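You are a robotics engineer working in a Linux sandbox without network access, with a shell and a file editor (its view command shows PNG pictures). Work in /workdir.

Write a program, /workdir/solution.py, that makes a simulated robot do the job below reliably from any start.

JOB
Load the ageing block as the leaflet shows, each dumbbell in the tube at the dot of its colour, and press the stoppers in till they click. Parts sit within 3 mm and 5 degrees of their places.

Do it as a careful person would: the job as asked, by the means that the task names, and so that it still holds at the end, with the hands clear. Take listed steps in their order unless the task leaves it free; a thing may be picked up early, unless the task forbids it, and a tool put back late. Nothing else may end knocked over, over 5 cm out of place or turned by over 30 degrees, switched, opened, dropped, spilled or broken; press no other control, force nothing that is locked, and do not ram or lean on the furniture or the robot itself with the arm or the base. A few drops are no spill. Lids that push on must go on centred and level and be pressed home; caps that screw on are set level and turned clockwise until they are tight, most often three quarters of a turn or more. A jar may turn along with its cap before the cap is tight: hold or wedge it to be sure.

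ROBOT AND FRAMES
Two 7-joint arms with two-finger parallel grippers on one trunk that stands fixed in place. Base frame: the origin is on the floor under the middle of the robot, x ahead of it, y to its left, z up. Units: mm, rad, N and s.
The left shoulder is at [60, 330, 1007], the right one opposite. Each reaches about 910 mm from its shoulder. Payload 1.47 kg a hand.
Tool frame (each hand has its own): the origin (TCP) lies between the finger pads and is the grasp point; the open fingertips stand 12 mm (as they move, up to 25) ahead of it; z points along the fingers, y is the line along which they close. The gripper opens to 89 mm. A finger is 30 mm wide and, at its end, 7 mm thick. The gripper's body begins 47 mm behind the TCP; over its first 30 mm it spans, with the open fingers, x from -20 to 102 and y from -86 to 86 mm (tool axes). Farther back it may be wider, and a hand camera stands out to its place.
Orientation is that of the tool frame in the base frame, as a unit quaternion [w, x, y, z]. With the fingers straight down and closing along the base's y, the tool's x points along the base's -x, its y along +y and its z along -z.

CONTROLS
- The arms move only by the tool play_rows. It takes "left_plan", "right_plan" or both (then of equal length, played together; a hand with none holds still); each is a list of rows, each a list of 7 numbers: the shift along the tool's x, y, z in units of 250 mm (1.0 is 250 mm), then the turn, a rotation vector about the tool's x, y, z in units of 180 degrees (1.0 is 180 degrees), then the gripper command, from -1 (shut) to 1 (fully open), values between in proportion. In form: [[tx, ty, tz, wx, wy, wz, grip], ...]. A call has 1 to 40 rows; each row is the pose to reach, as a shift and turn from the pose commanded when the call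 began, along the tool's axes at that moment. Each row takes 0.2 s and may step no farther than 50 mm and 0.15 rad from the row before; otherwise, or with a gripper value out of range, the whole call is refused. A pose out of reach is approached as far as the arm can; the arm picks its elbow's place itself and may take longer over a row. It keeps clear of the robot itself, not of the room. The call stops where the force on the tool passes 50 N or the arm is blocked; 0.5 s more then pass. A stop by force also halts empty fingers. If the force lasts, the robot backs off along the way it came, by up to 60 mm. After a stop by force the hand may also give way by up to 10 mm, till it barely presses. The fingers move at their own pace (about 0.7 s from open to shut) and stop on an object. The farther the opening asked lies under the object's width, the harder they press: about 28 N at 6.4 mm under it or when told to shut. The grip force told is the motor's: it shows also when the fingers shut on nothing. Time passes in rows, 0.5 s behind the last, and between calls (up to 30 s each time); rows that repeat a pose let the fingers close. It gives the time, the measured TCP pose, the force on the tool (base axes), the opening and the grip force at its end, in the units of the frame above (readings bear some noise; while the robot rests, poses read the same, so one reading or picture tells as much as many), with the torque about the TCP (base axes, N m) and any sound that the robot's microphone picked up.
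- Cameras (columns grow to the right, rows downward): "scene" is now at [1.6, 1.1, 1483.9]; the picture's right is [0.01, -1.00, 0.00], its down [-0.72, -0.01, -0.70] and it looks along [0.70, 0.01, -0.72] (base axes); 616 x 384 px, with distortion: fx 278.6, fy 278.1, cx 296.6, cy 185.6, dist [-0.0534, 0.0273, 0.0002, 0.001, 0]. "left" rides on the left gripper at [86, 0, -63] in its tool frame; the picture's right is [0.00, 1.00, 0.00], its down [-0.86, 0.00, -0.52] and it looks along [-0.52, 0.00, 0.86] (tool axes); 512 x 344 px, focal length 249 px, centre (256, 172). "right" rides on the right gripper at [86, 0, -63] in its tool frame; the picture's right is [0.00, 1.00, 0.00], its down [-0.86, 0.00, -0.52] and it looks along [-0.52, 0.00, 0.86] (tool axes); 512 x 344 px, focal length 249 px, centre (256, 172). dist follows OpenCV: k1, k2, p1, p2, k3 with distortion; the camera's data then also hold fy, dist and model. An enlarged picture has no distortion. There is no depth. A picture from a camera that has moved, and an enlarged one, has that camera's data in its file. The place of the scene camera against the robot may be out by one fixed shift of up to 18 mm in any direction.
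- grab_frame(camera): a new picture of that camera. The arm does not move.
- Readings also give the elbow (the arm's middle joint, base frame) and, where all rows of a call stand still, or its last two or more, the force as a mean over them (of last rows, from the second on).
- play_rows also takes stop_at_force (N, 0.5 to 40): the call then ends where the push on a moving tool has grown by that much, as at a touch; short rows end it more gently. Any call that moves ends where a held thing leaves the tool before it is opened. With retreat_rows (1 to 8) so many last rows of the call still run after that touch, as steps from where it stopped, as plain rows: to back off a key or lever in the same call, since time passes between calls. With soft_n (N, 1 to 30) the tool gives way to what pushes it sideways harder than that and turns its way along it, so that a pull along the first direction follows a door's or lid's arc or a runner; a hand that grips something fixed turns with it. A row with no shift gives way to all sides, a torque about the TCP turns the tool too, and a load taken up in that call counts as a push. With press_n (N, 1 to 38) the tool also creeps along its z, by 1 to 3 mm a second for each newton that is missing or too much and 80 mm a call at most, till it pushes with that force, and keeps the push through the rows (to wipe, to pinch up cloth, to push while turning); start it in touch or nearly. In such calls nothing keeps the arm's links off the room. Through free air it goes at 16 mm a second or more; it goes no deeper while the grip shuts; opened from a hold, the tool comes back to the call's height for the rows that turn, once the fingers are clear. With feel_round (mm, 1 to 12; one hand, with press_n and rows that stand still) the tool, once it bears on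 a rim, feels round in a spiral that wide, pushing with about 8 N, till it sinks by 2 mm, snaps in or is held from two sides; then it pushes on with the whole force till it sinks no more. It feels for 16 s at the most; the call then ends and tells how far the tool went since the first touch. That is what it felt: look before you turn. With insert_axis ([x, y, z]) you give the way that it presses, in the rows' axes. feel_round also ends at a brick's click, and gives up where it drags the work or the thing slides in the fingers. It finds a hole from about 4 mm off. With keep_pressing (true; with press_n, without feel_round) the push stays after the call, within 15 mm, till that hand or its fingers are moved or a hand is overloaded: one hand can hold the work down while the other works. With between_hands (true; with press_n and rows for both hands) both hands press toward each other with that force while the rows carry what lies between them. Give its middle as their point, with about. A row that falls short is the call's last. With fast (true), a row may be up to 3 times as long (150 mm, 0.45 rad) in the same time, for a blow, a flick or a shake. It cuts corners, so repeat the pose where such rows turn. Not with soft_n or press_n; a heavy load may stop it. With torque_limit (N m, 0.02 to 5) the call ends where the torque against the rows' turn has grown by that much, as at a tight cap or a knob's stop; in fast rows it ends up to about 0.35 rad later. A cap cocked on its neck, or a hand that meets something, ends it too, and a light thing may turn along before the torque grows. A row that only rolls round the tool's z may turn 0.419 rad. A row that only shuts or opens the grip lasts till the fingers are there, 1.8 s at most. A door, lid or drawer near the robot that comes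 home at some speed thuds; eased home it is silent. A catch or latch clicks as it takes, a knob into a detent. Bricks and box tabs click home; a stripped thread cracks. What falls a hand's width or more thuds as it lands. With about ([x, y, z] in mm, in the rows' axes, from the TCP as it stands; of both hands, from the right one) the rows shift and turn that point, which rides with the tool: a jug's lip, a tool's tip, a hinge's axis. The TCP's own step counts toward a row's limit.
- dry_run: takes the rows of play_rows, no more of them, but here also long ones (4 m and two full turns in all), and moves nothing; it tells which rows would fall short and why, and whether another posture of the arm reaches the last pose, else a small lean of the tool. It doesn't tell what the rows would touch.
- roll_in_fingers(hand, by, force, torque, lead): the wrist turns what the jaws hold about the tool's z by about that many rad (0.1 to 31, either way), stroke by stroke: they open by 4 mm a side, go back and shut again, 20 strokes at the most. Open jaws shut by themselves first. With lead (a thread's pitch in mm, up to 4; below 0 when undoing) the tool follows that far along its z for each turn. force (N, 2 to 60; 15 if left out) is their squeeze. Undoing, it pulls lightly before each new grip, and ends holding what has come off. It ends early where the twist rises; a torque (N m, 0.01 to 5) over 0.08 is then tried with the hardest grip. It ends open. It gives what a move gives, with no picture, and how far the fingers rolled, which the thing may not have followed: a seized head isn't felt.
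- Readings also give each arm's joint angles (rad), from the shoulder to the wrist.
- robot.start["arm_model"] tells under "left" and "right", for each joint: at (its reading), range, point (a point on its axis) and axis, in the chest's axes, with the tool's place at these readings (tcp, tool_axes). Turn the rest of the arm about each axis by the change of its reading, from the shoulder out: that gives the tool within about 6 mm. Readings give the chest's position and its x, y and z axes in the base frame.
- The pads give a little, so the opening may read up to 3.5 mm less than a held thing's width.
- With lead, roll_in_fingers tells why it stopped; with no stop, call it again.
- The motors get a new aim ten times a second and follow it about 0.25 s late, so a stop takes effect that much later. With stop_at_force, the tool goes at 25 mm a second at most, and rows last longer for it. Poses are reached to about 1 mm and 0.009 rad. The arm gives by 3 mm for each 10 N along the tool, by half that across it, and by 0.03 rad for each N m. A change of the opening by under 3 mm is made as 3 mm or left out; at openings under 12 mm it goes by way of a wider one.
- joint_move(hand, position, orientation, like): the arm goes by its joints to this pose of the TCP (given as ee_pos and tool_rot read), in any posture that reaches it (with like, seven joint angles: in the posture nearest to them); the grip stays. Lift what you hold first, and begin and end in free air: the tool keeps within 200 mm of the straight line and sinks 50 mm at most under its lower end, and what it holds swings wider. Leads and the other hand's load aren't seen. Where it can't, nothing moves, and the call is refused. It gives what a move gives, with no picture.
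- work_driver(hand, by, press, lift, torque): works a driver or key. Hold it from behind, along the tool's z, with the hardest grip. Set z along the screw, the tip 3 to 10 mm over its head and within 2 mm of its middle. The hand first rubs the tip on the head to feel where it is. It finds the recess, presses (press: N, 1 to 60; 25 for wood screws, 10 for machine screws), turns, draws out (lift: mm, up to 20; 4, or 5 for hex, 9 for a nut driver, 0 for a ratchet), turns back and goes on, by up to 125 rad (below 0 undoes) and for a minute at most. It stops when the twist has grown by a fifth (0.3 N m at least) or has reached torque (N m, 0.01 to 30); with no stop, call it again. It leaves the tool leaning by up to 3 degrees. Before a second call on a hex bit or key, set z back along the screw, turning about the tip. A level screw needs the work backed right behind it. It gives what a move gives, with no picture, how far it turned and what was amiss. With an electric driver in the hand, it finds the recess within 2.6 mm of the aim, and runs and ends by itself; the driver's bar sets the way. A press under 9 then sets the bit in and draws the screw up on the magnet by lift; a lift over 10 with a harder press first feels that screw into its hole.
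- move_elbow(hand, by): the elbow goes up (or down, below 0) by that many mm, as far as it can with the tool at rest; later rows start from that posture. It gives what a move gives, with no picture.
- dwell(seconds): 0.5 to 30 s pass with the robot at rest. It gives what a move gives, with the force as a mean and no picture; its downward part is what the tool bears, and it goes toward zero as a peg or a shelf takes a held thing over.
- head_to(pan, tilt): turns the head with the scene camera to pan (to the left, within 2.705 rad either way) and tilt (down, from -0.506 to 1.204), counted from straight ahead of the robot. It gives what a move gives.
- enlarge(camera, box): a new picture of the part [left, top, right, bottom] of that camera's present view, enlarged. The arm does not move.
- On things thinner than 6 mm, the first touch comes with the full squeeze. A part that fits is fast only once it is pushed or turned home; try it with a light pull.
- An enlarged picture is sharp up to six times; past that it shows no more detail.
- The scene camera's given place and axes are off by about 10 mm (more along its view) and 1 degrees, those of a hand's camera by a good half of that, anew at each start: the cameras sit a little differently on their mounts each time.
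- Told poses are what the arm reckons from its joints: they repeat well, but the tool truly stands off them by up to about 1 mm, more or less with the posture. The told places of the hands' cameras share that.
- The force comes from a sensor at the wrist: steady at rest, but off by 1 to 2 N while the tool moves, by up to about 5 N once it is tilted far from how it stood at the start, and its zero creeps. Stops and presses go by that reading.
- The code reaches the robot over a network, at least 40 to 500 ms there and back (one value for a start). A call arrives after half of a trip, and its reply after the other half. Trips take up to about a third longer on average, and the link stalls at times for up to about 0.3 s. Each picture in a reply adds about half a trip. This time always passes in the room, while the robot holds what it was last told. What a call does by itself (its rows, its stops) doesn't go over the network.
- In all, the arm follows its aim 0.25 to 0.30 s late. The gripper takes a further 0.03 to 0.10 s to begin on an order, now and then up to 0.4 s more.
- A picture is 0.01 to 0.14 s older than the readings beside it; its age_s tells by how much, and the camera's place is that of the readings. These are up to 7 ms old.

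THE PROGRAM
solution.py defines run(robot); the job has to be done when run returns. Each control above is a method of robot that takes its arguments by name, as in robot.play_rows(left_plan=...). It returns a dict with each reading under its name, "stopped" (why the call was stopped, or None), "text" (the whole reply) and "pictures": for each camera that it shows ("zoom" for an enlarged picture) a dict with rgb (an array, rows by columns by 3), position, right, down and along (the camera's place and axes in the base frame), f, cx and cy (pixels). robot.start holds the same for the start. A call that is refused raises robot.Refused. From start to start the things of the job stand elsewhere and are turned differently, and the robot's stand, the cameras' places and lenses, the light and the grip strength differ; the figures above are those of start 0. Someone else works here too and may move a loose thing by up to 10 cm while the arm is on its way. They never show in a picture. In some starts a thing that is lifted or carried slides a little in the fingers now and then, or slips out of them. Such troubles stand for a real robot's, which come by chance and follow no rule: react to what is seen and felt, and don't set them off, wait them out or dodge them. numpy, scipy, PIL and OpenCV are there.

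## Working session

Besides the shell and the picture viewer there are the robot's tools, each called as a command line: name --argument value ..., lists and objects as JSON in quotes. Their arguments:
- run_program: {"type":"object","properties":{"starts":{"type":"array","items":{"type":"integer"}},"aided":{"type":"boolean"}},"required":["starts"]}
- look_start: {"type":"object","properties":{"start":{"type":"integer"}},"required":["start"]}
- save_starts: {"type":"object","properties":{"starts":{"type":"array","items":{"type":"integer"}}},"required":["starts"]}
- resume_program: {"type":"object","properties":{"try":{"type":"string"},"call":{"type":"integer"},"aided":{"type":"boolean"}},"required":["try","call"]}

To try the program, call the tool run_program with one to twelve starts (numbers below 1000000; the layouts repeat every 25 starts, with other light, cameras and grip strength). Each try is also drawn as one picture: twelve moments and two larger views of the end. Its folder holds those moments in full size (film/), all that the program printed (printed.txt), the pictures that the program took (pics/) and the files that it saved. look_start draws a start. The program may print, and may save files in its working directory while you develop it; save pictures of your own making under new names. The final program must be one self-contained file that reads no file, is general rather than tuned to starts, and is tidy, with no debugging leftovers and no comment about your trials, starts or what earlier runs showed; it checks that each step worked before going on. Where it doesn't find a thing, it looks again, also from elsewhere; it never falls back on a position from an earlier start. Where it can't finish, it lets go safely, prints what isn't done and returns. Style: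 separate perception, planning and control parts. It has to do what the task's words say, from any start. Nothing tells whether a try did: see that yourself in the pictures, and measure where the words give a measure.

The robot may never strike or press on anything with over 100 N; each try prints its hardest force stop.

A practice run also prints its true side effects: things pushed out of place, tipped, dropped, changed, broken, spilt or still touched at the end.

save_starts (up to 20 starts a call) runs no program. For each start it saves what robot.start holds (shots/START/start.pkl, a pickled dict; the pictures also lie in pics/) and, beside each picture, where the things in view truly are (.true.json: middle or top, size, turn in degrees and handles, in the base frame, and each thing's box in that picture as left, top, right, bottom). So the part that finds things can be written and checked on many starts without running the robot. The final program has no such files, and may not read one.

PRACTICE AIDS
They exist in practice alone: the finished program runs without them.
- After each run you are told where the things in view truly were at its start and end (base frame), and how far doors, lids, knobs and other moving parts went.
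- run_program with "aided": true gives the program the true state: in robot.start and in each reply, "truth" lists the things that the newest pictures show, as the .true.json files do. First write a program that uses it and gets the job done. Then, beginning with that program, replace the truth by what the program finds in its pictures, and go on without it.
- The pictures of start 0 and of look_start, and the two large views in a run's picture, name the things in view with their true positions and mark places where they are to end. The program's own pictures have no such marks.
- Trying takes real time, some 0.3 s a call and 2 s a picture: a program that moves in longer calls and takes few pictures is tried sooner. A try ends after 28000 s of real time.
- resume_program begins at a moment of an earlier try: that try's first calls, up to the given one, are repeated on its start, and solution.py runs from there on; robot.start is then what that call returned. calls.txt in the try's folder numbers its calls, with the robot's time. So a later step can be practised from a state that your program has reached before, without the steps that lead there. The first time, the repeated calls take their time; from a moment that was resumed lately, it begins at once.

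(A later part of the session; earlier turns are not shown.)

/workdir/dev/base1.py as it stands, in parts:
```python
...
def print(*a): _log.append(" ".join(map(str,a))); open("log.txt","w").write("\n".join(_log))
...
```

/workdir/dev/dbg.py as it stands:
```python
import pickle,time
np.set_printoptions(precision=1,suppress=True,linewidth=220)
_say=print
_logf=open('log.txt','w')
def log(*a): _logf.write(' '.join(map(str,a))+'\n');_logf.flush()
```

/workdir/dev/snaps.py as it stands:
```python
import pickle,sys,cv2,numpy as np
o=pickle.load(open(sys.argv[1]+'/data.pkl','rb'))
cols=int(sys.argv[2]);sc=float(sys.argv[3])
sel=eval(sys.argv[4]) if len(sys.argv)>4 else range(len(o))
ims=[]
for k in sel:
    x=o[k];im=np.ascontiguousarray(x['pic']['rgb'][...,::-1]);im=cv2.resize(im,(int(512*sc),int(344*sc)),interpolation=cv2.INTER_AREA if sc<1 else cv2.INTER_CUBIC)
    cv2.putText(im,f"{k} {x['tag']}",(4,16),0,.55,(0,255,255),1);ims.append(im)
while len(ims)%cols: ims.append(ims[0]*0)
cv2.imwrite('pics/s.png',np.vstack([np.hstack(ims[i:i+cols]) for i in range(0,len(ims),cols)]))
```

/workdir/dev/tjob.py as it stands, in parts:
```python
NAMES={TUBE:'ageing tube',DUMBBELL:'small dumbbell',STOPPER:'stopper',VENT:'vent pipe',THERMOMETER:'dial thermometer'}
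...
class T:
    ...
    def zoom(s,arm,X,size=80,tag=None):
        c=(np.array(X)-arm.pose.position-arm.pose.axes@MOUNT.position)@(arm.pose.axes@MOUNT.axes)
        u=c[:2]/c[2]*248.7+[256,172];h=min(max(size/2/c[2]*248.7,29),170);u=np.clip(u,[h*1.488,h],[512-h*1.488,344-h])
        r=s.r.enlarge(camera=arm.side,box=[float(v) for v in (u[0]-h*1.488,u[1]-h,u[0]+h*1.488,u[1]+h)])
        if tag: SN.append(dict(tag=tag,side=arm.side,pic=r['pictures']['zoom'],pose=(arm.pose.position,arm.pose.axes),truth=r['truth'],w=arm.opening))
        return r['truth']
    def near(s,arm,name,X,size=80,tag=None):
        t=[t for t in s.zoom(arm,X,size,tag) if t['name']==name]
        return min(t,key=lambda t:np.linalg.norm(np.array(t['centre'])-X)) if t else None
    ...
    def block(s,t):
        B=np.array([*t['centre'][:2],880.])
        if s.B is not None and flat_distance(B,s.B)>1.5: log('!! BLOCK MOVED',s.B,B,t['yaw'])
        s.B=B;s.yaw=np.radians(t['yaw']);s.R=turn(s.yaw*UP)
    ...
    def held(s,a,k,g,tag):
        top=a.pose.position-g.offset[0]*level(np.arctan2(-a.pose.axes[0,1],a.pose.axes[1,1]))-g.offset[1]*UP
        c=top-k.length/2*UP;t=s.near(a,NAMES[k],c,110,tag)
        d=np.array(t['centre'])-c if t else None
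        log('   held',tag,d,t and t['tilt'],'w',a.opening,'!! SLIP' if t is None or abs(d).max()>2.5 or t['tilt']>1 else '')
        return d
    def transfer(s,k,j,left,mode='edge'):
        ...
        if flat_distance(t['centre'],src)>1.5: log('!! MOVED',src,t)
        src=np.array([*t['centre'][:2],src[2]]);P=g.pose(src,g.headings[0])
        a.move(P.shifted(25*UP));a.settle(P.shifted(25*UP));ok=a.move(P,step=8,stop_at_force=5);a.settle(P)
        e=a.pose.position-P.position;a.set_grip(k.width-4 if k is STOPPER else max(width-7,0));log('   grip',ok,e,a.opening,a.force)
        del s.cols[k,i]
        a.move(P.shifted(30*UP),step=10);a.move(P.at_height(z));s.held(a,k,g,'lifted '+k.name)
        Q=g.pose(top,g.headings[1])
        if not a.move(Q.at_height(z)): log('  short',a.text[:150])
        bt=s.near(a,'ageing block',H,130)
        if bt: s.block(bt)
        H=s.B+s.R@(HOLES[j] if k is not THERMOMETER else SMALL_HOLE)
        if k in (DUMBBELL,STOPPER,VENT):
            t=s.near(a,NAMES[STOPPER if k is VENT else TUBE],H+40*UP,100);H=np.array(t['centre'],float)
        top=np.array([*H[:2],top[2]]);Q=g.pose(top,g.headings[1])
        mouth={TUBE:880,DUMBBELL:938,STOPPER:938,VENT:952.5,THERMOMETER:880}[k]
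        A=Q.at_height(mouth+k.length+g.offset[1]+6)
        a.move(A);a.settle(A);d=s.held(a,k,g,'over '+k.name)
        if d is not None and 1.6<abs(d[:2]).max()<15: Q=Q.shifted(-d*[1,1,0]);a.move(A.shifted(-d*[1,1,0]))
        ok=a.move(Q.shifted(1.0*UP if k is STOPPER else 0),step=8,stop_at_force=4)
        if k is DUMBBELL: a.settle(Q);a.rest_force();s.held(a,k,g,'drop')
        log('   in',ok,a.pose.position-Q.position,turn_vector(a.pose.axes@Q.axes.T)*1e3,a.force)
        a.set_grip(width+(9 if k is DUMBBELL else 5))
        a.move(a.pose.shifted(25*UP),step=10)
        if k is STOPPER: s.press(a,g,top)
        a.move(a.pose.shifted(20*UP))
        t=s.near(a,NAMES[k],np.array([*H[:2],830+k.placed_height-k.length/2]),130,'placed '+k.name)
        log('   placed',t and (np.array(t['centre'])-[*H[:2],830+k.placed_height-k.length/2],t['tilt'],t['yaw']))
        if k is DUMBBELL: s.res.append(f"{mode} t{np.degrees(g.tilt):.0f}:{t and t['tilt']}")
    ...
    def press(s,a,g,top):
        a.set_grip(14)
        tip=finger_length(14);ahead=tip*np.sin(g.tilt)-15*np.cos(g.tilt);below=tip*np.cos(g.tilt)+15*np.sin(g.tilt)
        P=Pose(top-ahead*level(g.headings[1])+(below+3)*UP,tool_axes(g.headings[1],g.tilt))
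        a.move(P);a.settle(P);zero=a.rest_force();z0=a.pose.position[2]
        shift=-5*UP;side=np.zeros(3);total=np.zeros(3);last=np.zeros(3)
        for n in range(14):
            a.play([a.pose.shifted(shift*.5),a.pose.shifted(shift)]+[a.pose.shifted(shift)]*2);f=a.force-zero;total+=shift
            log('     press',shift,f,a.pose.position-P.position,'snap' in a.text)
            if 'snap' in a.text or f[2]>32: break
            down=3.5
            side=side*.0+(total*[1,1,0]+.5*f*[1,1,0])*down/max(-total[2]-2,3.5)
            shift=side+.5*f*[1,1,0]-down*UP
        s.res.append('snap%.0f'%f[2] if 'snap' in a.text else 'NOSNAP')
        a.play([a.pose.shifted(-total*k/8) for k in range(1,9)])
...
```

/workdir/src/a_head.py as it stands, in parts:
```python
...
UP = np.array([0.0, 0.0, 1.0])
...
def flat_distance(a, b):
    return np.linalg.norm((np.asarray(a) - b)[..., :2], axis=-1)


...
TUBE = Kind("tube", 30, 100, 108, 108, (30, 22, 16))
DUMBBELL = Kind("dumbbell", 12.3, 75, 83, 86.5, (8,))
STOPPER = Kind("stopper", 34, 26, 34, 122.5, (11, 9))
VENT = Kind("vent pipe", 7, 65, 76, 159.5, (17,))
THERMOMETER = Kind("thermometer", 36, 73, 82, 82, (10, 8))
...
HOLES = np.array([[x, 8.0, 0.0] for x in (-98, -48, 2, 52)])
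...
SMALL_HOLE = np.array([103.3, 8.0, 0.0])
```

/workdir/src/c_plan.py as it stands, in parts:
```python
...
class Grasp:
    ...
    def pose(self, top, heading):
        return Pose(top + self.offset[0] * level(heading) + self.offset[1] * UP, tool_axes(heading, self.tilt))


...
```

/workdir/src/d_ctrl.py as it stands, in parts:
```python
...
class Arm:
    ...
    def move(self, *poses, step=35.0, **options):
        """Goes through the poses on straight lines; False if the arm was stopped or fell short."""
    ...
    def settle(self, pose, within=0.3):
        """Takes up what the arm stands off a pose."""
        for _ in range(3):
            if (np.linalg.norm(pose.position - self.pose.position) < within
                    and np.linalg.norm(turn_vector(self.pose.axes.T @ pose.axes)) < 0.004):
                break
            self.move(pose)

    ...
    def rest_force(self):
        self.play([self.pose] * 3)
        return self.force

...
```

View /workdir/runs/012_start9/film.png

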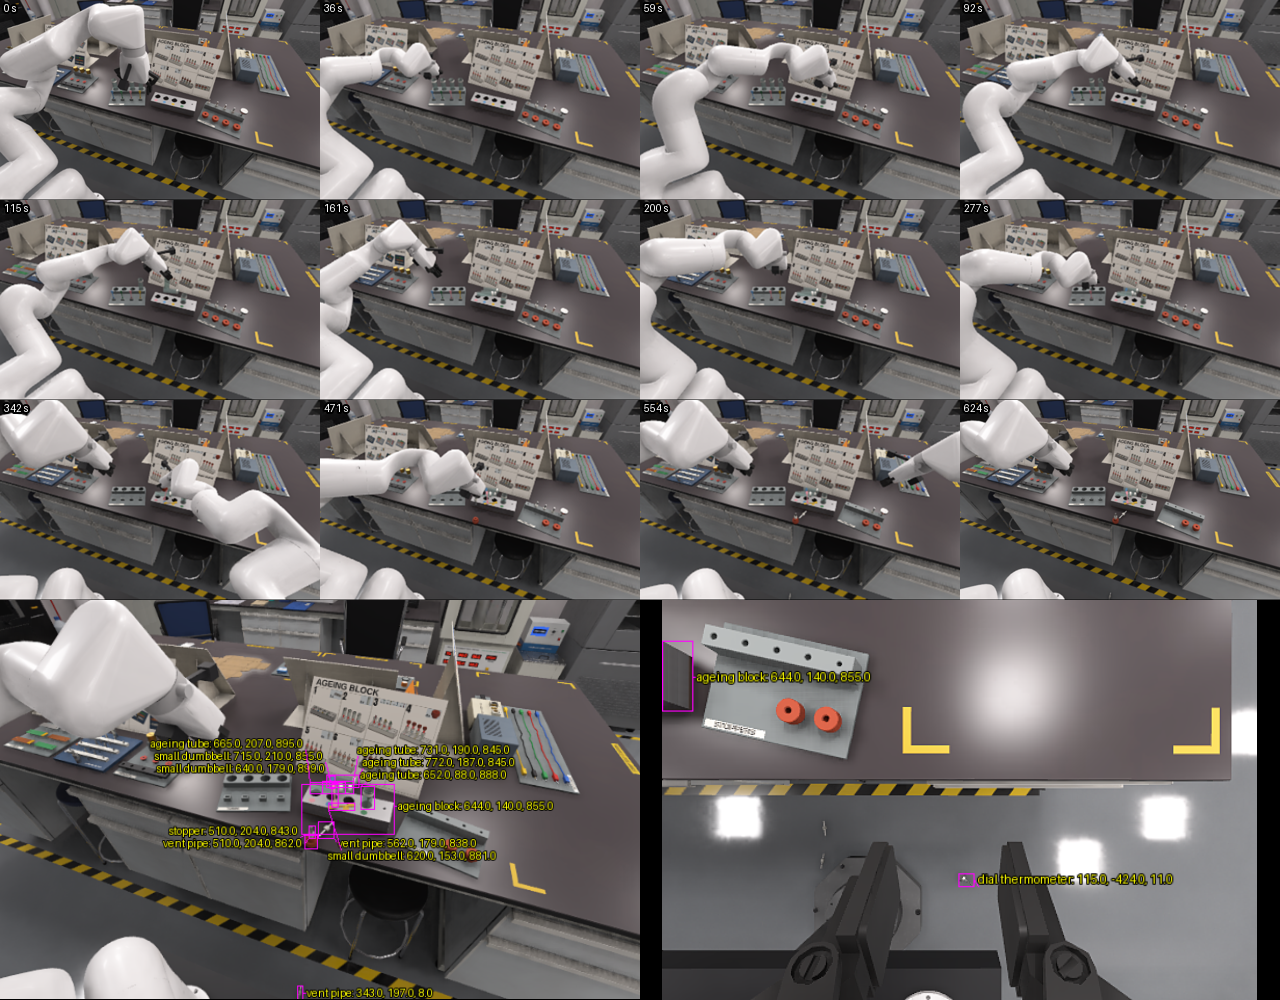

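```bash
cd /workdir; python3 - <<'E'
s=open('dev/tjob.py').read()
s=s.replace("np.arctan2(-a.pose.axes[0,1],a.pose.axes[1,1])","np.arctan2(a.pose.axes[0,1],-a.pose.axes[1,1])")
s=s.replace("""        seen={}
""","""        seen={}
        try: s.r.head_to(pan=2.5,tilt=0.);s.r.grab_frame(camera='scene')
        except Exception as e: log('head',e)
        s.r.enlarge(camera='left',box=[0,310,45,340]);s.r.enlarge(camera='right',box=[0,310,45,340])
""")
s=s.replace("if d is not None and 1.6<abs(d[:2]).max()<15:","if d is not None and abs(d[:2]).max()<15:")
s=s.replace("""        if k is DUMBBELL: a.settle(Q)""","""        if not ok and k is not DUMBBELL and a.pose.position[2]>Q.position[2]+3: log('   touch',a.pose.position-Q.position);ok=a.move(Q,step=8,stop_at_force=9)
        if k is DUMBBELL: a.settle(Q)""")
s=s.replace("""        bt=s.near(a,'ageing block',H,130)
        if bt: s.block(bt)
        H=s.B+s.R@(HOLES[j] if k is not THERMOMETER else SMALL_HOLE)
        if k in (DUMBBELL,STOPPER,VENT):
            t=s.near(a,NAMES[STOPPER if k is VENT else TUBE],H+40*UP,100);H=np.array(t['centre'],float)
""","""        tr=s.zoom(a,H+30*UP,150)
        for t in tr:
            if t['name']=='ageing block': s.block(t)
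        H=s.B+s.R@(HOLES[j] if k is not THERMOMETER else SMALL_HOLE)
        if k in (DUMBBELL,STOPPER,VENT):
            t=min([t for t in tr if t['name']==NAMES[STOPPER if k is VENT else TUBE] and t['centre'][2]<945],key=lambda t:flat_distance(t['centre'],H))
            assert flat_distance(t['centre'],H)<5,t
            H=np.array(t['centre'],float)
""")
s=s.replace("if 'snap' in a.text or f[2]>32: break","if 'snap' in a.text or f[2]>32 or a.pose.position[2]<P.position[2]-9: break")
s=s.replace("""a.settle(Q);a.rest_force();s.held(a,k,g,'drop')""","a.settle(Q);a.rest_force()")
open('dev/tjob.py','w').write(s)
E
cat src/a_head.py dev/dbg.py src/c_plan.py src/d_ctrl.py dev/tjob.py > solution.py
```

```text
(no output)
```

run_program --starts '[9,5]' --aided true

```text
start 9: the program crashed; ended at 522 s after 440 calls; force stops 0; side effects: ta vent2 is still touched; picture: runs/013_start9/film.png
truly, at the start (base frame, mm): ageing block middle [644.0, 140.0, 855.0], turned -90.0 degrees; ageing tube middle [652.0, 520.0, 888.0], turned -71.0 degrees; small dumbbell middle [612.0, 392.0, 875.0], turned -71.0 degrees; vent pipe middle [695.0, -49.0, 873.0], turned -102.0 degrees; ageing tube middle [669.0, 469.0, 888.0], turned -71.0 degrees; small dumbbell middle [577.0, 494.0, 875.0], turned -71.0 degrees; vent pipe middle [686.0, -92.0, 873.0], turned -102.0 degrees; ageing tube middle [687.0, 418.0, 888.0], turned -71.0 degrees; small dumbbell middle [630.0, 341.0, 875.0], turned -71.0 degrees; vent pipe middle [677.0, -135.0, 873.0], turned -102.0 degrees; ageing tube middle [704.0, 367.0, 888.0], turned -71.0 degrees; small dumbbell middle [594.0, 443.0, 875.0], turned -71.0 degrees; vent pipe middle [668.0, -178.0, 873.0], turned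 -102.0 degrees; dial thermometer middle [659.0, -222.0, 875.0], turned -102.0 degrees; stopper middle [619.0, -42.0, 851.0], turned -102.0 degrees; stopper middle [608.0, -95.0, 851.0], turned -102.0 degrees
truly, at the end (base frame, mm): ageing block middle [644.0, 140.0, 855.0], turned -90.0 degrees; ageing tube middle [651.0, 88.0, 888.0], turned -111.0 degrees; small dumbbell middle [653.0, 239.0, 879.0], turned -90.0 degrees; vent pipe middle [652.0, 239.0, 956.0], turned -83.0 degrees; ageing tube middle [652.0, 138.0, 888.0], turned -146.0 degrees; small dumbbell middle [652.0, 188.0, 879.0], turned -90.0 degrees; vent pipe middle [652.0, 189.0, 956.0], turned -86.0 degrees; ageing tube middle [652.0, 189.0, 888.0], turned -151.0 degrees; small dumbbell middle [652.0, 138.0, 879.0], turned -91.0 degrees; vent pipe middle [652.0, 137.0, 1034.0], turned -88.0 degrees; ageing tube middle [652.0, 239.0, 888.0], turned -136.0 degrees; small dumbbell middle [646.0, 88.0, 879.0], turned -90.0 degrees; vent pipe middle [668.0, -178.0, 873.0], turned -102.0 degrees; dial thermometer middle [659.0, -222.0, 875.0], turned -102.0 degrees; stopper middle [652.0, 239.0, 939.0], turned -88.0 degrees; stopper middle [652.0, 189.0, 939.0], turned -78.0 degrees
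face t31:5 edge t31:0 face t31:0 edge t31:0 snap21 s0:0 snap22 s1:0 v0:0 v1:0
Traceback (most recent call last):
  File "solution.py", line 415, in run
    try: t.run()
         ~~~~~^^
  File "solution.py", line 410, in run
    s.transfer(k,j,left if k is not DUMBBELL else [[2,0,3,1][j]],('edge','face')[j%2] if k is DUMBBELL else 'edge')
    ~~~~~~~~~~^^^^^^^^^^^^^^^^^^^^^^^^^^^^^^^^^^^^^^^^^^^^^^^^^^^^^^^^^^^^^^^^^^^^^^^^^^^^^^^^^^^^^^^^^^^^^^^^^^^^^
  File "solution.py", line 366, in transfer
    assert flat_distance(t['centre'],H)<5,t
           ^^^^^^^^^^^^^^^^^^^^^^^^^^^^^^
AssertionError: {'name': 'stopper', 'centre': [652.0, 189.0, 939.0], 'size': [34.0, 34.0, 26.0], 'yaw': -78.0, 'tilt': 0, 'foot_top_z': [926.0, 952.0]}

start 5: the program crashed; ended at 163 s after 160 calls; force stops 0; side effects: ta tube0 broken; ta blue is still touched; picture: runs/013_start5/film.png
truly, at the start (base frame, mm): ageing block middle [677.0, 44.0, 855.0], turned -85.0 degrees; ageing tube middle [647.0, 435.0, 888.0], turned -85.0 degrees; small dumbbell middle [578.0, 321.0, 875.0], turned -85.0 degrees; ageing tube middle [651.0, 382.0, 888.0], turned -85.0 degrees; ageing tube middle [656.0, 328.0, 888.0], turned -85.0 degrees; small dumbbell middle [583.0, 267.0, 875.0], turned -85.0 degrees; ageing tube middle [661.0, 274.0, 888.0], turned -85.0 degrees; vent pipe middle [734.0, -266.0, 873.0], turned -65.0 degrees; dial thermometer middle [753.0, -307.0, 875.0], turned -65.0 degrees; stopper middle [613.0, -187.0, 851.0], turned -65.0 degrees; stopper middle [636.0, -236.0, 851.0], turned -65.0 degrees; stopper middle [659.0, -285.0, 851.0], turned -65.0 degrees; stopper middle [682.0, -334.0, 851.0], turned -65.0 degrees; guide bar middle [604.0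, 735.0, 851.0], turned -90.0 degrees; spacer disc middle [664.0, 680.0, 847.0], turned -90.0 degrees; spacer disc middle [664.0, 735.0, 847.0], turned -90.0 degrees
truly, at the end (base frame, mm): ageing block middle [677.0, 44.0, 855.0], turned -85.0 degrees; ageing tube middle [547.0, 6084.0, -60000.0], turned -109.0 degrees; small dumbbell middle [615.0, 260.0, 875.0], turned -86.0 degrees; vent pipe middle [679.0, -146.0, 873.0], turned -65.0 degrees; ageing tube middle [685.0, 42.0, 888.0], turned -153.0 degrees; small dumbbell middle [686.0, 17.0, 1000.0], turned -85.0 degrees; vent pipe middle [697.0, -186.0, 873.0], turned -65.0 degrees; small dumbbell middle [619.0, 206.0, 875.0], turned -86.0 degrees; vent pipe middle [716.0, -226.0, 873.0], turned -65.0 degrees; ageing tube middle [676.0, 142.0, 888.0], turned -144.0 degrees; vent pipe middle [734.0, -266.0, 873.0], turned -65.0 degrees; stopper middle [613.0, -187.0, 851.0], turned -65.0 degrees; stopper middle [636.0, -236.0, 851.0], turned -65.0 degrees; stopper middle [659.0, -285.0, 851.0], turned -65.0 degrees; stopper middle [682.0, -334.0, 851.0], turned -65.0 degrees; leaflet middle [919.0, 88.0, 963.0], turned -93.0 degrees
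truly, parts that move: third island drawer slides from 0 (shut) to 360 (open) mm: 0 at the start, 0 to 0 on the way, 0 at the end

Traceback (most recent call last):
  File "solution.py", line 415, in run
    try: t.run()
         ~~~~~^^
  File "solution.py", line 410, in run
    s.transfer(k,j,left if k is not DUMBBELL else [[2,0,3,1][j]],('edge','face')[j%2] if k is DUMBBELL else 'edge')
    ~~~~~~~~~~^^^^^^^^^^^^^^^^^^^^^^^^^^^^^^^^^^^^^^^^^^^^^^^^^^^^^^^^^^^^^^^^^^^^^^^^^^^^^^^^^^^^^^^^^^^^^^^^^^^^^
  File "solution.py", line 366, in transfer
    assert flat_distance(t['centre'],H)<5,t
           ^^^^^^^^^^^^^^^^^^^^^^^^^^^^^^
AssertionError: {'name': 'ageing tube', 'centre': [685.0, 42.0, 888.0], 'size': [30.0, 30.0, 100.0], 'yaw': -153.0, 'tilt': 0, 'foot_top_z': [838.0, 938.0]}
```

```bash
cd /workdir; cat runs/013_start5/log.txt; cat runs/013_start9/log.txt
```

```text
head no such method
{'tube': 4, 'dumbbell': 4, 'stopper': 4, 'vent pipe': 4, 'thermometer': 1} [677.  44. 880.] -85.0
tube 3  left t22 h40>-30 c1
   grip True [-0.6 -0.4 -0.7] 29.0 [ 0.   0.  -0.3]
   held lifted tube [  0.3   0.1 -14.5] 0 w 29.0 !! SLIP
   held over tube [ 9.  -5.1 -4.7] 15 w 29.7 !! SLIP
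   touch [-0.5  0.3 41.6]
   in False [-0.9  0.7 41.4] [ 6.3 11.5 -1.5] [-0.4  0.3  0.1]
   placed (array([-36.5, 207.1,   0. ]), 0, -93.0)
tube 2  left t40 h5>-55 c0
!! MOVED [651. 382. 938.] {'name': 'ageing tube', 'centre': [658.0, 309.0, 888.0], 'size': [30.0, 30.0, 100.0], 'yaw': -93.0, 'tilt': 0, 'foot_top_z': [838.0, 938.0]}
   grip True [-0.5  0.1  0.6] 29.7 [ 0.1  0.3 -0.6]
   held lifted tube [ 1.1 -0.4 -1.1] 0 w 29.7 
   held over tube [ 0.8 -0.4 -1.2] 1 w 29.7 
   in True [-0.2 -0.2  0.6] [ 1.1  4.8 -2.8] [0.  0.4 0.3]
   placed (array([-0.1, -0.7,  0. ]), 0, -153.0)
tube 1  left t40 h0>-55 c0
!! MOVED [656. 328. 938.] {'name': 'ageing tube', 'centre': [655.0, 255.0, 888.0], 'size': [30.0, 30.0, 100.0], 'yaw': -93.0, 'tilt': 0, 'foot_top_z': [838.0, 938.0]}
   grip True [ 0.4  0.2 -0.1] 30.1 [-0.2  0.1 -0.1]
   held lifted tube [0.9 0.1 0.3] 1 w 30.1 
   held over tube [ 0.7 -1.5 -0.1] 0 w 30.1 
   in True [0.6 0.2 0. ] [1.5 0.4 2.4] [-0.6 -0.1 -0.2]
   placed (array([0.2, 0.5, 0. ]), 0, -148.0)
tube 0  left t40 h-5>-55 c1
!! MOVED [661. 274. 938.] {'name': 'ageing tube', 'centre': [653.0, 200.0, 888.0], 'size': [30.0, 30.0, 100.0], 'yaw': -93.0, 'tilt': 0, 'foot_top_z': [838.0, 938.0]}
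   grip False [-0.4  0.2 -0.7] 30.1 [-0.1  0.1  0. ]
   held lifted tube [ 0.1 -0.1  1. ] 1 w 30.1 
   held over tube [ 0.8 -0.6  1.2] 1 w 30.1 
   in True [-0.3  0.1  0. ] [-3.3 -2.1 -0.8] [-0.3 -0.6 -0.7]
   placed (array([-0.4,  0.7,  0. ]), 0, -144.0)
dumbbell 3 face left t40 h-85>-85 c4
!! MOVED [573. 374. 913.] {'name': 'small dumbbell', 'centre': [582.0, 367.0, 875.0], 'size': [12.0, 3.0, 75.0], 'yaw': -93.0, 'tilt': 0, 'foot_top_z': [838.0, 913.0]}
   grip True [-1.   0.   0.1] 3.1 [ 0.1  0.2 -0.2]
   held lifted dumbbell [-4.3 14.9  2.9] 26 w 3.5 !! SLIP
{'tube': 4, 'dumbbell': 4, 'stopper': 2, 'vent pipe': 4, 'thermometer': 1} [644. 140. 880.] -90.0
tube 3  left t31 h20>-20 c0
   grip True [ 0.2 -0.7  0.6] 30.0 [-0.3  0.5  0.3]
   held lifted tube [ 0.5  0.7 -1.2] 1 w 30.0 
   held over tube [ 0.1  0.3 -0.9] 0 w 30.0 
   in True [0.  0.2 0.8] [ 0.   4.8 -1.4] [0.3 0.3 0.5]
   placed (array([-1.,  0.,  0.]), 0, -111.0)
tube 2  left t40 h15>-60 c1
   grip True [0.1 0.  0.3] 30.0 [-0.   0.5  0.5]
   held lifted tube [ 0.6  0.1 -0.6] 1 w 30.0 
   held over tube [-0.4 -0.9 -0.2] 1 w 30.0 
   in True [0.6 0.2 0.8] [-5.2  0.   7.4] [0.4 0.5 1.5]
   placed (array([0., 0., 0.]), 0, -146.0)
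tube 1  left t40 h20>-60 c1
   grip True [0.2 0.2 0. ] 30.0 [-0.   0.3  0.9]
   held lifted tube [-0.6 -1.3  0.4] 1 w 30.0 
   held over tube [-1.2  1.  -0. ] 1 w 30.0 
   in True [-0.2  0.3  0.4] [-0.6 -1.2  0.2] [1.2 2.4 1.6]
   placed (array([0., 0., 0.]), 0, -151.0)
tube 0  left t40 h5>-60 c1
   grip True [-0.5 -0.   0.6] 29.6 [-0.1  0.4  1.8]
   held lifted tube [-0.1  0.1 -0.7] 0 w 29.6 
   held over tube [-0.3 -1.1 -1.3] 0 w 29.6 
   in True [ 0.3 -0.3  1.1] [ 4.4 -0.6 -5.7] [0.  0.  2.7]
   placed (array([0., 1., 0.]), 0, -136.0)
dumbbell 3 face left t31 h-71>-90 c4
   grip True [-0.4 -0.3  0.2] 3.2 [0.4 0.4 0.8]
   held lifted dumbbell [ 0.6  0.5 -0.2] 1 w 2.8 
   held over dumbbell [-0.3  0.9  0.1] 0 w 2.8 
   in True [-0.9  0.2 -0.4] [2.7 1.9 6.8] [0.4 0.  0.4]
   placed (array([-5.,  0.,  0.]), 5, -90.0)
dumbbell 2 edge left t31 h19>0 c0
   grip True [ 0.2  0.2 -0.2] 12.4 [-0.3 -0.   0.6]
   held lifted dumbbell [0.7 0.5 0.1] 1 w 12.4 
   held over dumbbell [-0.1  0.4  0. ] 0 w 12.4 
   in True [ 0.4 -0.1  1. ] [ 3.5  2.6 -5.2] [-0.2  0.6  0.6]
   placed (array([0., 0., 0.]), 0, -91.0)
dumbbell 1 face left t31 h-71>-90 c4
   grip True [-0.2 -0.1  0.2] 2.8 [0.4 0.  0.8]
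   held lifted dumbbell [ 0.6 -0.3 -0.4] 0 w 2.8 
   held over dumbbell [-0.4  1.1 -0.5] 0 w 2.8 
   in True [ 0.3  0.6 -0.4] [-1.4 11.4  4.2] [0.2 0.2 0.4]
   placed (array([ 0., -1.,  0.]), 0, -90.0)
dumbbell 0 edge left t31 h19>0 c0
   grip True [1.3 0.7 0.2] 12.4 [0.1 0.1 0.4]
   held lifted dumbbell [-0.1  0.5 -0.1] 1 w 12.4 
   held over dumbbell [-0.9 -0.  -0.2] 0 w 12.4 
   in True [-0.5 -0.  -0.2] [-1.9 -1.8 -0.5] [0.3 0.5 0.2]
   placed (array([0., 0., 0.]), 0, -90.0)
stopper 0  right t40 h30>45 c0
   grip True [ 0.8 -0.2  0.2] 32.0 [1.5 0.4 0.5]
   held lifted stopper [-1.  -0.2 -0.6] 0 w 32.0 
   held over stopper [-0.3  0.6  0. ] 0 w 33.2 
   in True [-0.2  0.2  1.1] [-3.1  0.6  2.2] [1.6 0.2 0.5]
     press [-0. -0. -5.] [ 0.3 -0.2  1.6] [-0.5  0.4 -3.7] False
     press [ 0.3 -0.2 -3.5] [ 0.2 -0.4  5.5] [-0.2  0.5 -3.9] False
     press [ 0.4 -0.4 -3.5] [-0.1 -0.   7.8] [-0.2  0.3 -4. ] False
     press [ 0.2 -0.2 -3.5] [-0.2 -0.4 10.6] [ 0.2  0.4 -4.1] False
     press [ 0.1 -0.5 -3.5] [-0.4 -0.4 13.2] [ 1.   0.3 -4.2] False
     press [-0.1 -0.5 -3.5] [-0.3  0.4 15.8] [ 0.5 -0.2 -4.3] False
     press [ 0.  -0.1 -3.5] [-0.4  0.2 18.8] [ 0.6 -0.1 -4.4] False
     press [-0.1 -0.2 -3.5] [-0.6 -0.3 20.6] [ 0.1  0.2 -5.3] True
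   placed (array([ 0. ,  0. , -0.5]), 0, -88.0)
   dumbbell 0
stopper 1  right t40 h25>50 c0
   grip True [-0.3  0.1 -0.3] 32.4 [1.2 0.5 0.3]
   held lifted stopper [-0.   1.6 -0.5] 1 w 32.4 
   held over stopper [-0.2  0.2  1.2] 1 w 33.6 
   in True [-0.4  0.5  1.3] [ 2.3 -4.4  2.5] [1.4 0.4 0.2]
     press [-0. -0. -5.] [-0.1  0.   2.1] [ 0.2 -0.1 -3.6] False
     press [-0.1  0.  -3.5] [-0.4 -0.1  5.7] [ 0.4 -0.1 -3.7] False
     press [-0.4 -0.  -3.5] [-0.2 -0.1  8.3] [ 0.3  0.  -3.8] False
     press [-0.3 -0.1 -3.5] [-0.2 -0.  11.8] [ 0.1 -0.2 -3.9] False
     press [-0.3 -0.  -3.5] [-0.3 -0.3 14.5] [ 0.2 -0.1 -4. ] False
     press [-0.4 -0.2 -3.5] [-0.2 -0.  17.4] [ 0.2 -0.5 -4.1] False
     press [-0.4 -0.1 -3.5] [-0.1 -0.4 19.8] [ 0.1 -0.2 -4.2] False
     press [-0.3 -0.3 -3.5] [-0.4 -0.4 21.6] [-0.2 -0.4 -5.1] True
   placed (array([ 0. ,  1. , -0.5]), 0, -78.0)
   dumbbell 0
vent pipe 0  left t31 h-30>-10 c0
   grip True [ 0.2 -0.3 -0.1] 6.8 [0.4 0.5 0.8]
   held lifted vent pipe [0.3 0.1 0.1] 0 w 6.8 
   held over vent pipe [0.4 0.4 0.9] 0 w 6.8 
   in True [-0.2  0.1 -0.2] [ 2.7  0.2 -7.6] [0.1 0.6 0.5]
   placed (array([ 0.,  0., -1.]), 0, -83.0)
   dumbbell 0
vent pipe 1  left t31 h-35>-15 c0
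  carry short None clock: 470.7
left_ee_pos: [685.6, -75.4, 1080.9]
left_tool_rot: [0.079, 0.923, -0.277, 0.255]
left_contact_force: [0.3, 0.4, 0.9]
left_torque: [-0.02,
   grip True [-0.3 -0.2  0.5] 6.8 [0.4 0.7 0.5]
   held lifted vent pipe [ 0.2 -0.5  0.4] 0 w 6.8 
   held over vent pipe [0.1 0.2 0.3] 0 w 6.8 
   in True [ 0.2 -0.2  0.1] [-2.5  4.5  2.8] [0.6 0.3 0. ]
   placed (array([ 0.,  0., -1.]), 0, -86.0)
   dumbbell 0
vent pipe 2  left t40 h-35>-20 c0
  carry short None clock: 504.1
left_ee_pos: [673.4, -125.6, 1080.6]
left_tool_rot: [0.103, 0.899, -0.277, 0.324]
left_contact_force: [0.8, 0.5, 1.1]
left_torque: [0.01,
   grip True [-0.4 -0.5  0.8] 6.8 [0.4 0.3 0.9]
   held lifted vent pipe [-0.5 -0.5 -0.2] 1 w 6.8 
```

View /workdir/runs/013_start5/film.png

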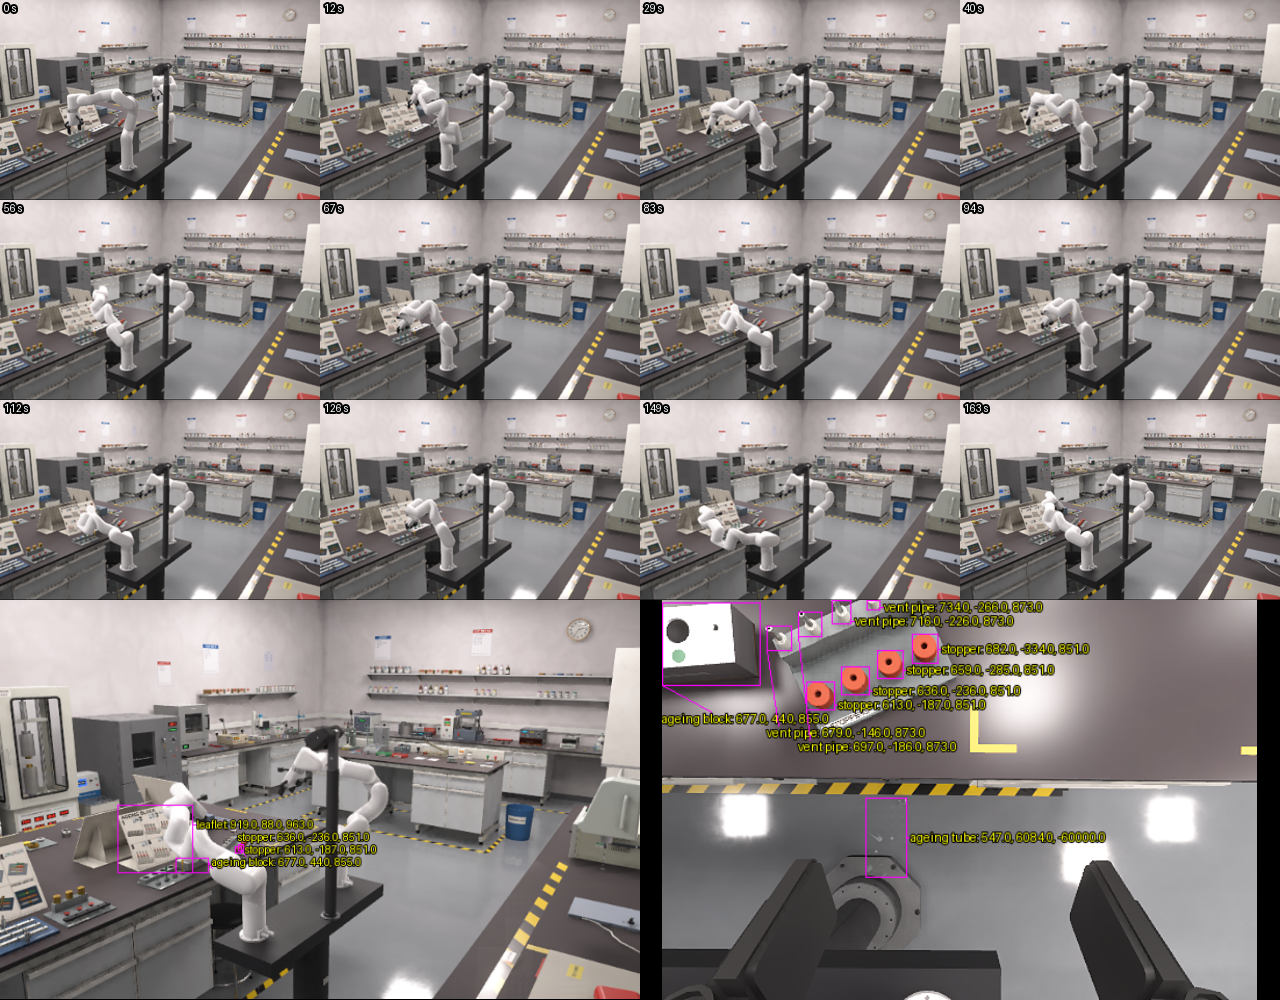

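```bash
cd /workdir; python3 dev/snaps.py runs/013_start5 4 0.75 "[0,1,2,3,4,5,16,17]"; python3 - <<'E'
import pickle
o=pickle.load(open('/workdir/runs/013_start5/data.pkl','rb'))
for k in (0,1,2,3,16,17):
    print(o[k]['tag'],o[k]['pose'][0],[(t['name'][-4:],t['centre'],t['tilt']) for t in o[k]['truth'] if t['name'][-4:] in('tube','bell')])
E
sed -n 20,50p runs/013_start5/calls.txt | cut -c1-200
```

```text
pick tube [ 650.2  436.1 1005.7] [('tube', [647.0, 435.0, 888.0], 0), ('bell', [578.0, 321.0, 875.0], 0), ('tube', [651.0, 382.0, 888.0], 0), ('bell', [568.0, 428.0, 875.0], 0), ('tube', [656.0, 328.0, 888.0], 0), ('bell', [583.0, 267.0, 875.0], 0), ('tube', [661.0, 274.0, 888.0], 0), ('bell', [573.0, 374.0, 875.0], 0)]
lifted tube [ 650.3  437.9 1049.9] [('tube', [647.0, 435.0, 987.0], 0), ('bell', [578.0, 321.0, 875.0], 0), ('tube', [651.0, 382.0, 888.0], 0), ('tube', [656.0, 328.0, 888.0], 0), ('bell', [583.0, 267.0, 875.0], 0), ('tube', [661.0, 274.0, 888.0], 0), ('bell', [573.0, 374.0, 875.0], 0)]
over tube [694.1  -9.3 983.1] [('tube', [699.0, -12.0, 930.0], 15), ('bell', [576.0, 259.0, 875.0], 0), ('tube', [658.0, 309.0, 888.0], 0), ('tube', [655.0, 255.0, 888.0], 0), ('bell', [574.0, 205.0, 875.0], 0), ('tube', [653.0, 200.0, 888.0], 0)]
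placed tube [ 683.9   -2.6 1022.7] [('tube', [547.0, 6084.0, -60000.0], 90), ('bell', [576.0, 259.0, 875.0], 0), ('tube', [658.0, 309.0, 888.0], 0), ('tube', [655.0, 255.0, 888.0], 0), ('bell', [574.0, 205.0, 875.0], 0), ('tube', [653.0, 200.0, 888.0], 0)]
pick dumbbell [ 572.6  378.3 1003.4] [('tube', [547.0, 6084.0, -60000.0], 90), ('bell', [576.0, 259.0, 875.0], 0), ('tube', [685.0, 42.0, 888.0], 0), ('bell', [582.0, 367.0, 875.0], 0), ('tube', [681.0, 93.0, 888.0], 0), ('bell', [574.0, 205.0, 875.0], 0), ('tube', [676.0, 143.0, 888.0], 0), ('bell', [579.0, 313.0, 875.0], 0)]
lifted dumbbell [ 580.9  372.4 1048.1] [('tube', [547.0, 6084.0, -60000.0], 90), ('bell', [584.0, 287.0, 933.0], 37), ('tube', [685.0, 42.0, 888.0], 0), ('bell', [577.0, 383.0, 993.0], 26), ('tube', [681.0, 93.0, 888.0], 0), ('bell', [585.0, 241.0, 905.0], 37), ('tube', [676.0, 143.0, 888.0], 0), ('bell', [583.0, 333.0, 961.0], 39)]
20 19.9 s enlarge
21 20.0 s enlarge
22 20.2 s enlarge
23 21.6 s play_rows
24 23.2 s play_rows
25 24.6 s play_rows
26 26.9 s play_rows
27 28.0 s play_rows
28 28.1 s enlarge
29 29.2 s play_rows
30 30.0 s play_rows
31 30.8 s play_rows
32 31.6 s play_rows
33 33.2 s play_rows
34 34.1 s play_rows
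35 34.9 s play_rows
36 35.7 s play_rows
37 36.7 s play_rows
38 38.7 s play_rows
39 40.0 s play_rows
40 40.1 s enlarge
41 43.4 s play_rows
42 43.4 s enlarge
43 44.5 s play_rows
44 45.3 s play_rows
45 46.1 s play_rows
46 47.0 s play_rows
47 47.0 s enlarge
48 47.9 s play_rows
49 49.2 s play_rows
50 50.4 s play_rows
```

View /workdir/pics/s.png

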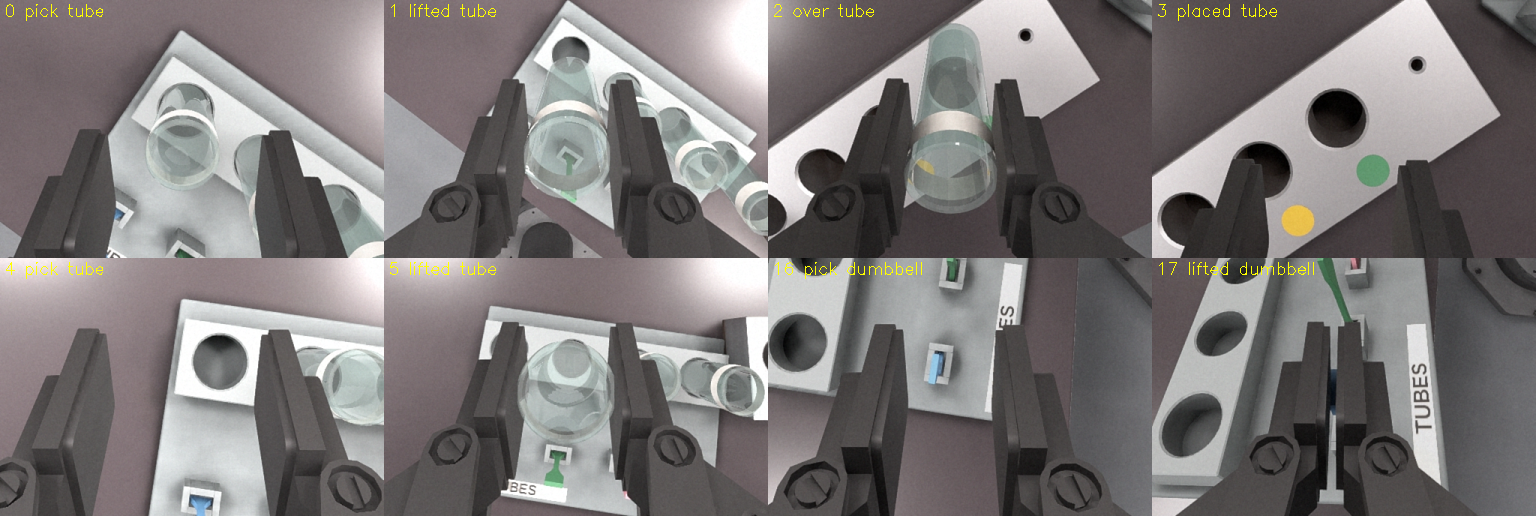

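```bash
cd /workdir; python3 - <<'E'
import pickle,collections
o=pickle.load(open('/workdir/runs/013_start9/data.pkl','rb'))
for k in (0,1,17,33,34,36,40,41):
    print(o[k]['tag'],len(o[k]['truth']),dict(collections.Counter(t['name'] for t in o[k]['truth'])))
print({k:(v if k!='rgb' else v.shape) for k,v in o[0]['pic'].items()})
E
sed -n 1,12p runs/013_start9/calls.txt; ls runs/013_start9/pics | head -30
```

```text
pick tube 16 {'ageing block': 1, 'ageing tube': 4, 'small dumbbell': 4, 'vent pipe': 4, 'dial thermometer': 1, 'stopper': 2}
lifted tube 16 {'ageing block': 1, 'ageing tube': 4, 'small dumbbell': 4, 'vent pipe': 4, 'dial thermometer': 1, 'stopper': 2}
lifted dumbbell 16 {'ageing block': 1, 'ageing tube': 4, 'small dumbbell': 4, 'vent pipe': 4, 'dial thermometer': 1, 'stopper': 2}
lifted stopper 16 {'ageing block': 1, 'ageing tube': 4, 'small dumbbell': 4, 'vent pipe': 4, 'dial thermometer': 1, 'stopper': 2}
over stopper 16 {'ageing block': 1, 'ageing tube': 4, 'small dumbbell': 4, 'vent pipe': 4, 'dial thermometer': 1, 'stopper': 2}
pick stopper 16 {'ageing block': 1, 'ageing tube': 4, 'small dumbbell': 4, 'vent pipe': 4, 'dial thermometer': 1, 'stopper': 2}
pick vent pipe 16 {'ageing block': 1, 'ageing tube': 4, 'small dumbbell': 4, 'vent pipe': 4, 'dial thermometer': 1, 'stopper': 2}
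lifted vent pipe 16 {'ageing block': 1, 'ageing tube': 4, 'small dumbbell': 4, 'vent pipe': 4, 'dial thermometer': 1, 'stopper': 2}
{'position': array([ 691.1,  534.6, 1105.4]), 'right': array([ 0.348 , -0.9375, -0.0015]), 'down': array([-9.375e-01, -3.480e-01,  1.000e-04]), 'along': array([-7.0e-04,  1.4e-03, -1.0e+00]), 'f': 576.1, 'cx': 256.3, 'cy': 63.7, 'age_s': 0.046, 'rgb': (344, 512, 3)}
1 3.8 s joint_move
2 7.1 s joint_move
3 9.7 s head_to
4 9.8 s grab_frame
5 10.0 s enlarge
6 10.3 s enlarge
7 12.2 s play_rows
8 12.4 s enlarge
9 12.7 s enlarge
10 12.9 s enlarge
11 15.1 s play_rows
12 15.3 s enlarge
000_left.json
000_left.png
000_right.json
000_right.png
000_scene.json
000_scene.png
005_scene.json
005_scene.png
006_zoom.json
006_zoom.png
007_zoom.json
007_zoom.png
009_zoom.json
009_zoom.png
010_zoom.json
010_zoom.png
011_zoom.json
011_zoom.png
014_zoom.json
014_zoom.png
015_zoom.json
015_zoom.png
016_zoom.json
016_zoom.png
021_zoom.json
021_zoom.png
022_zoom.json
022_zoom.png
023_zoom.json
023_zoom.png
```

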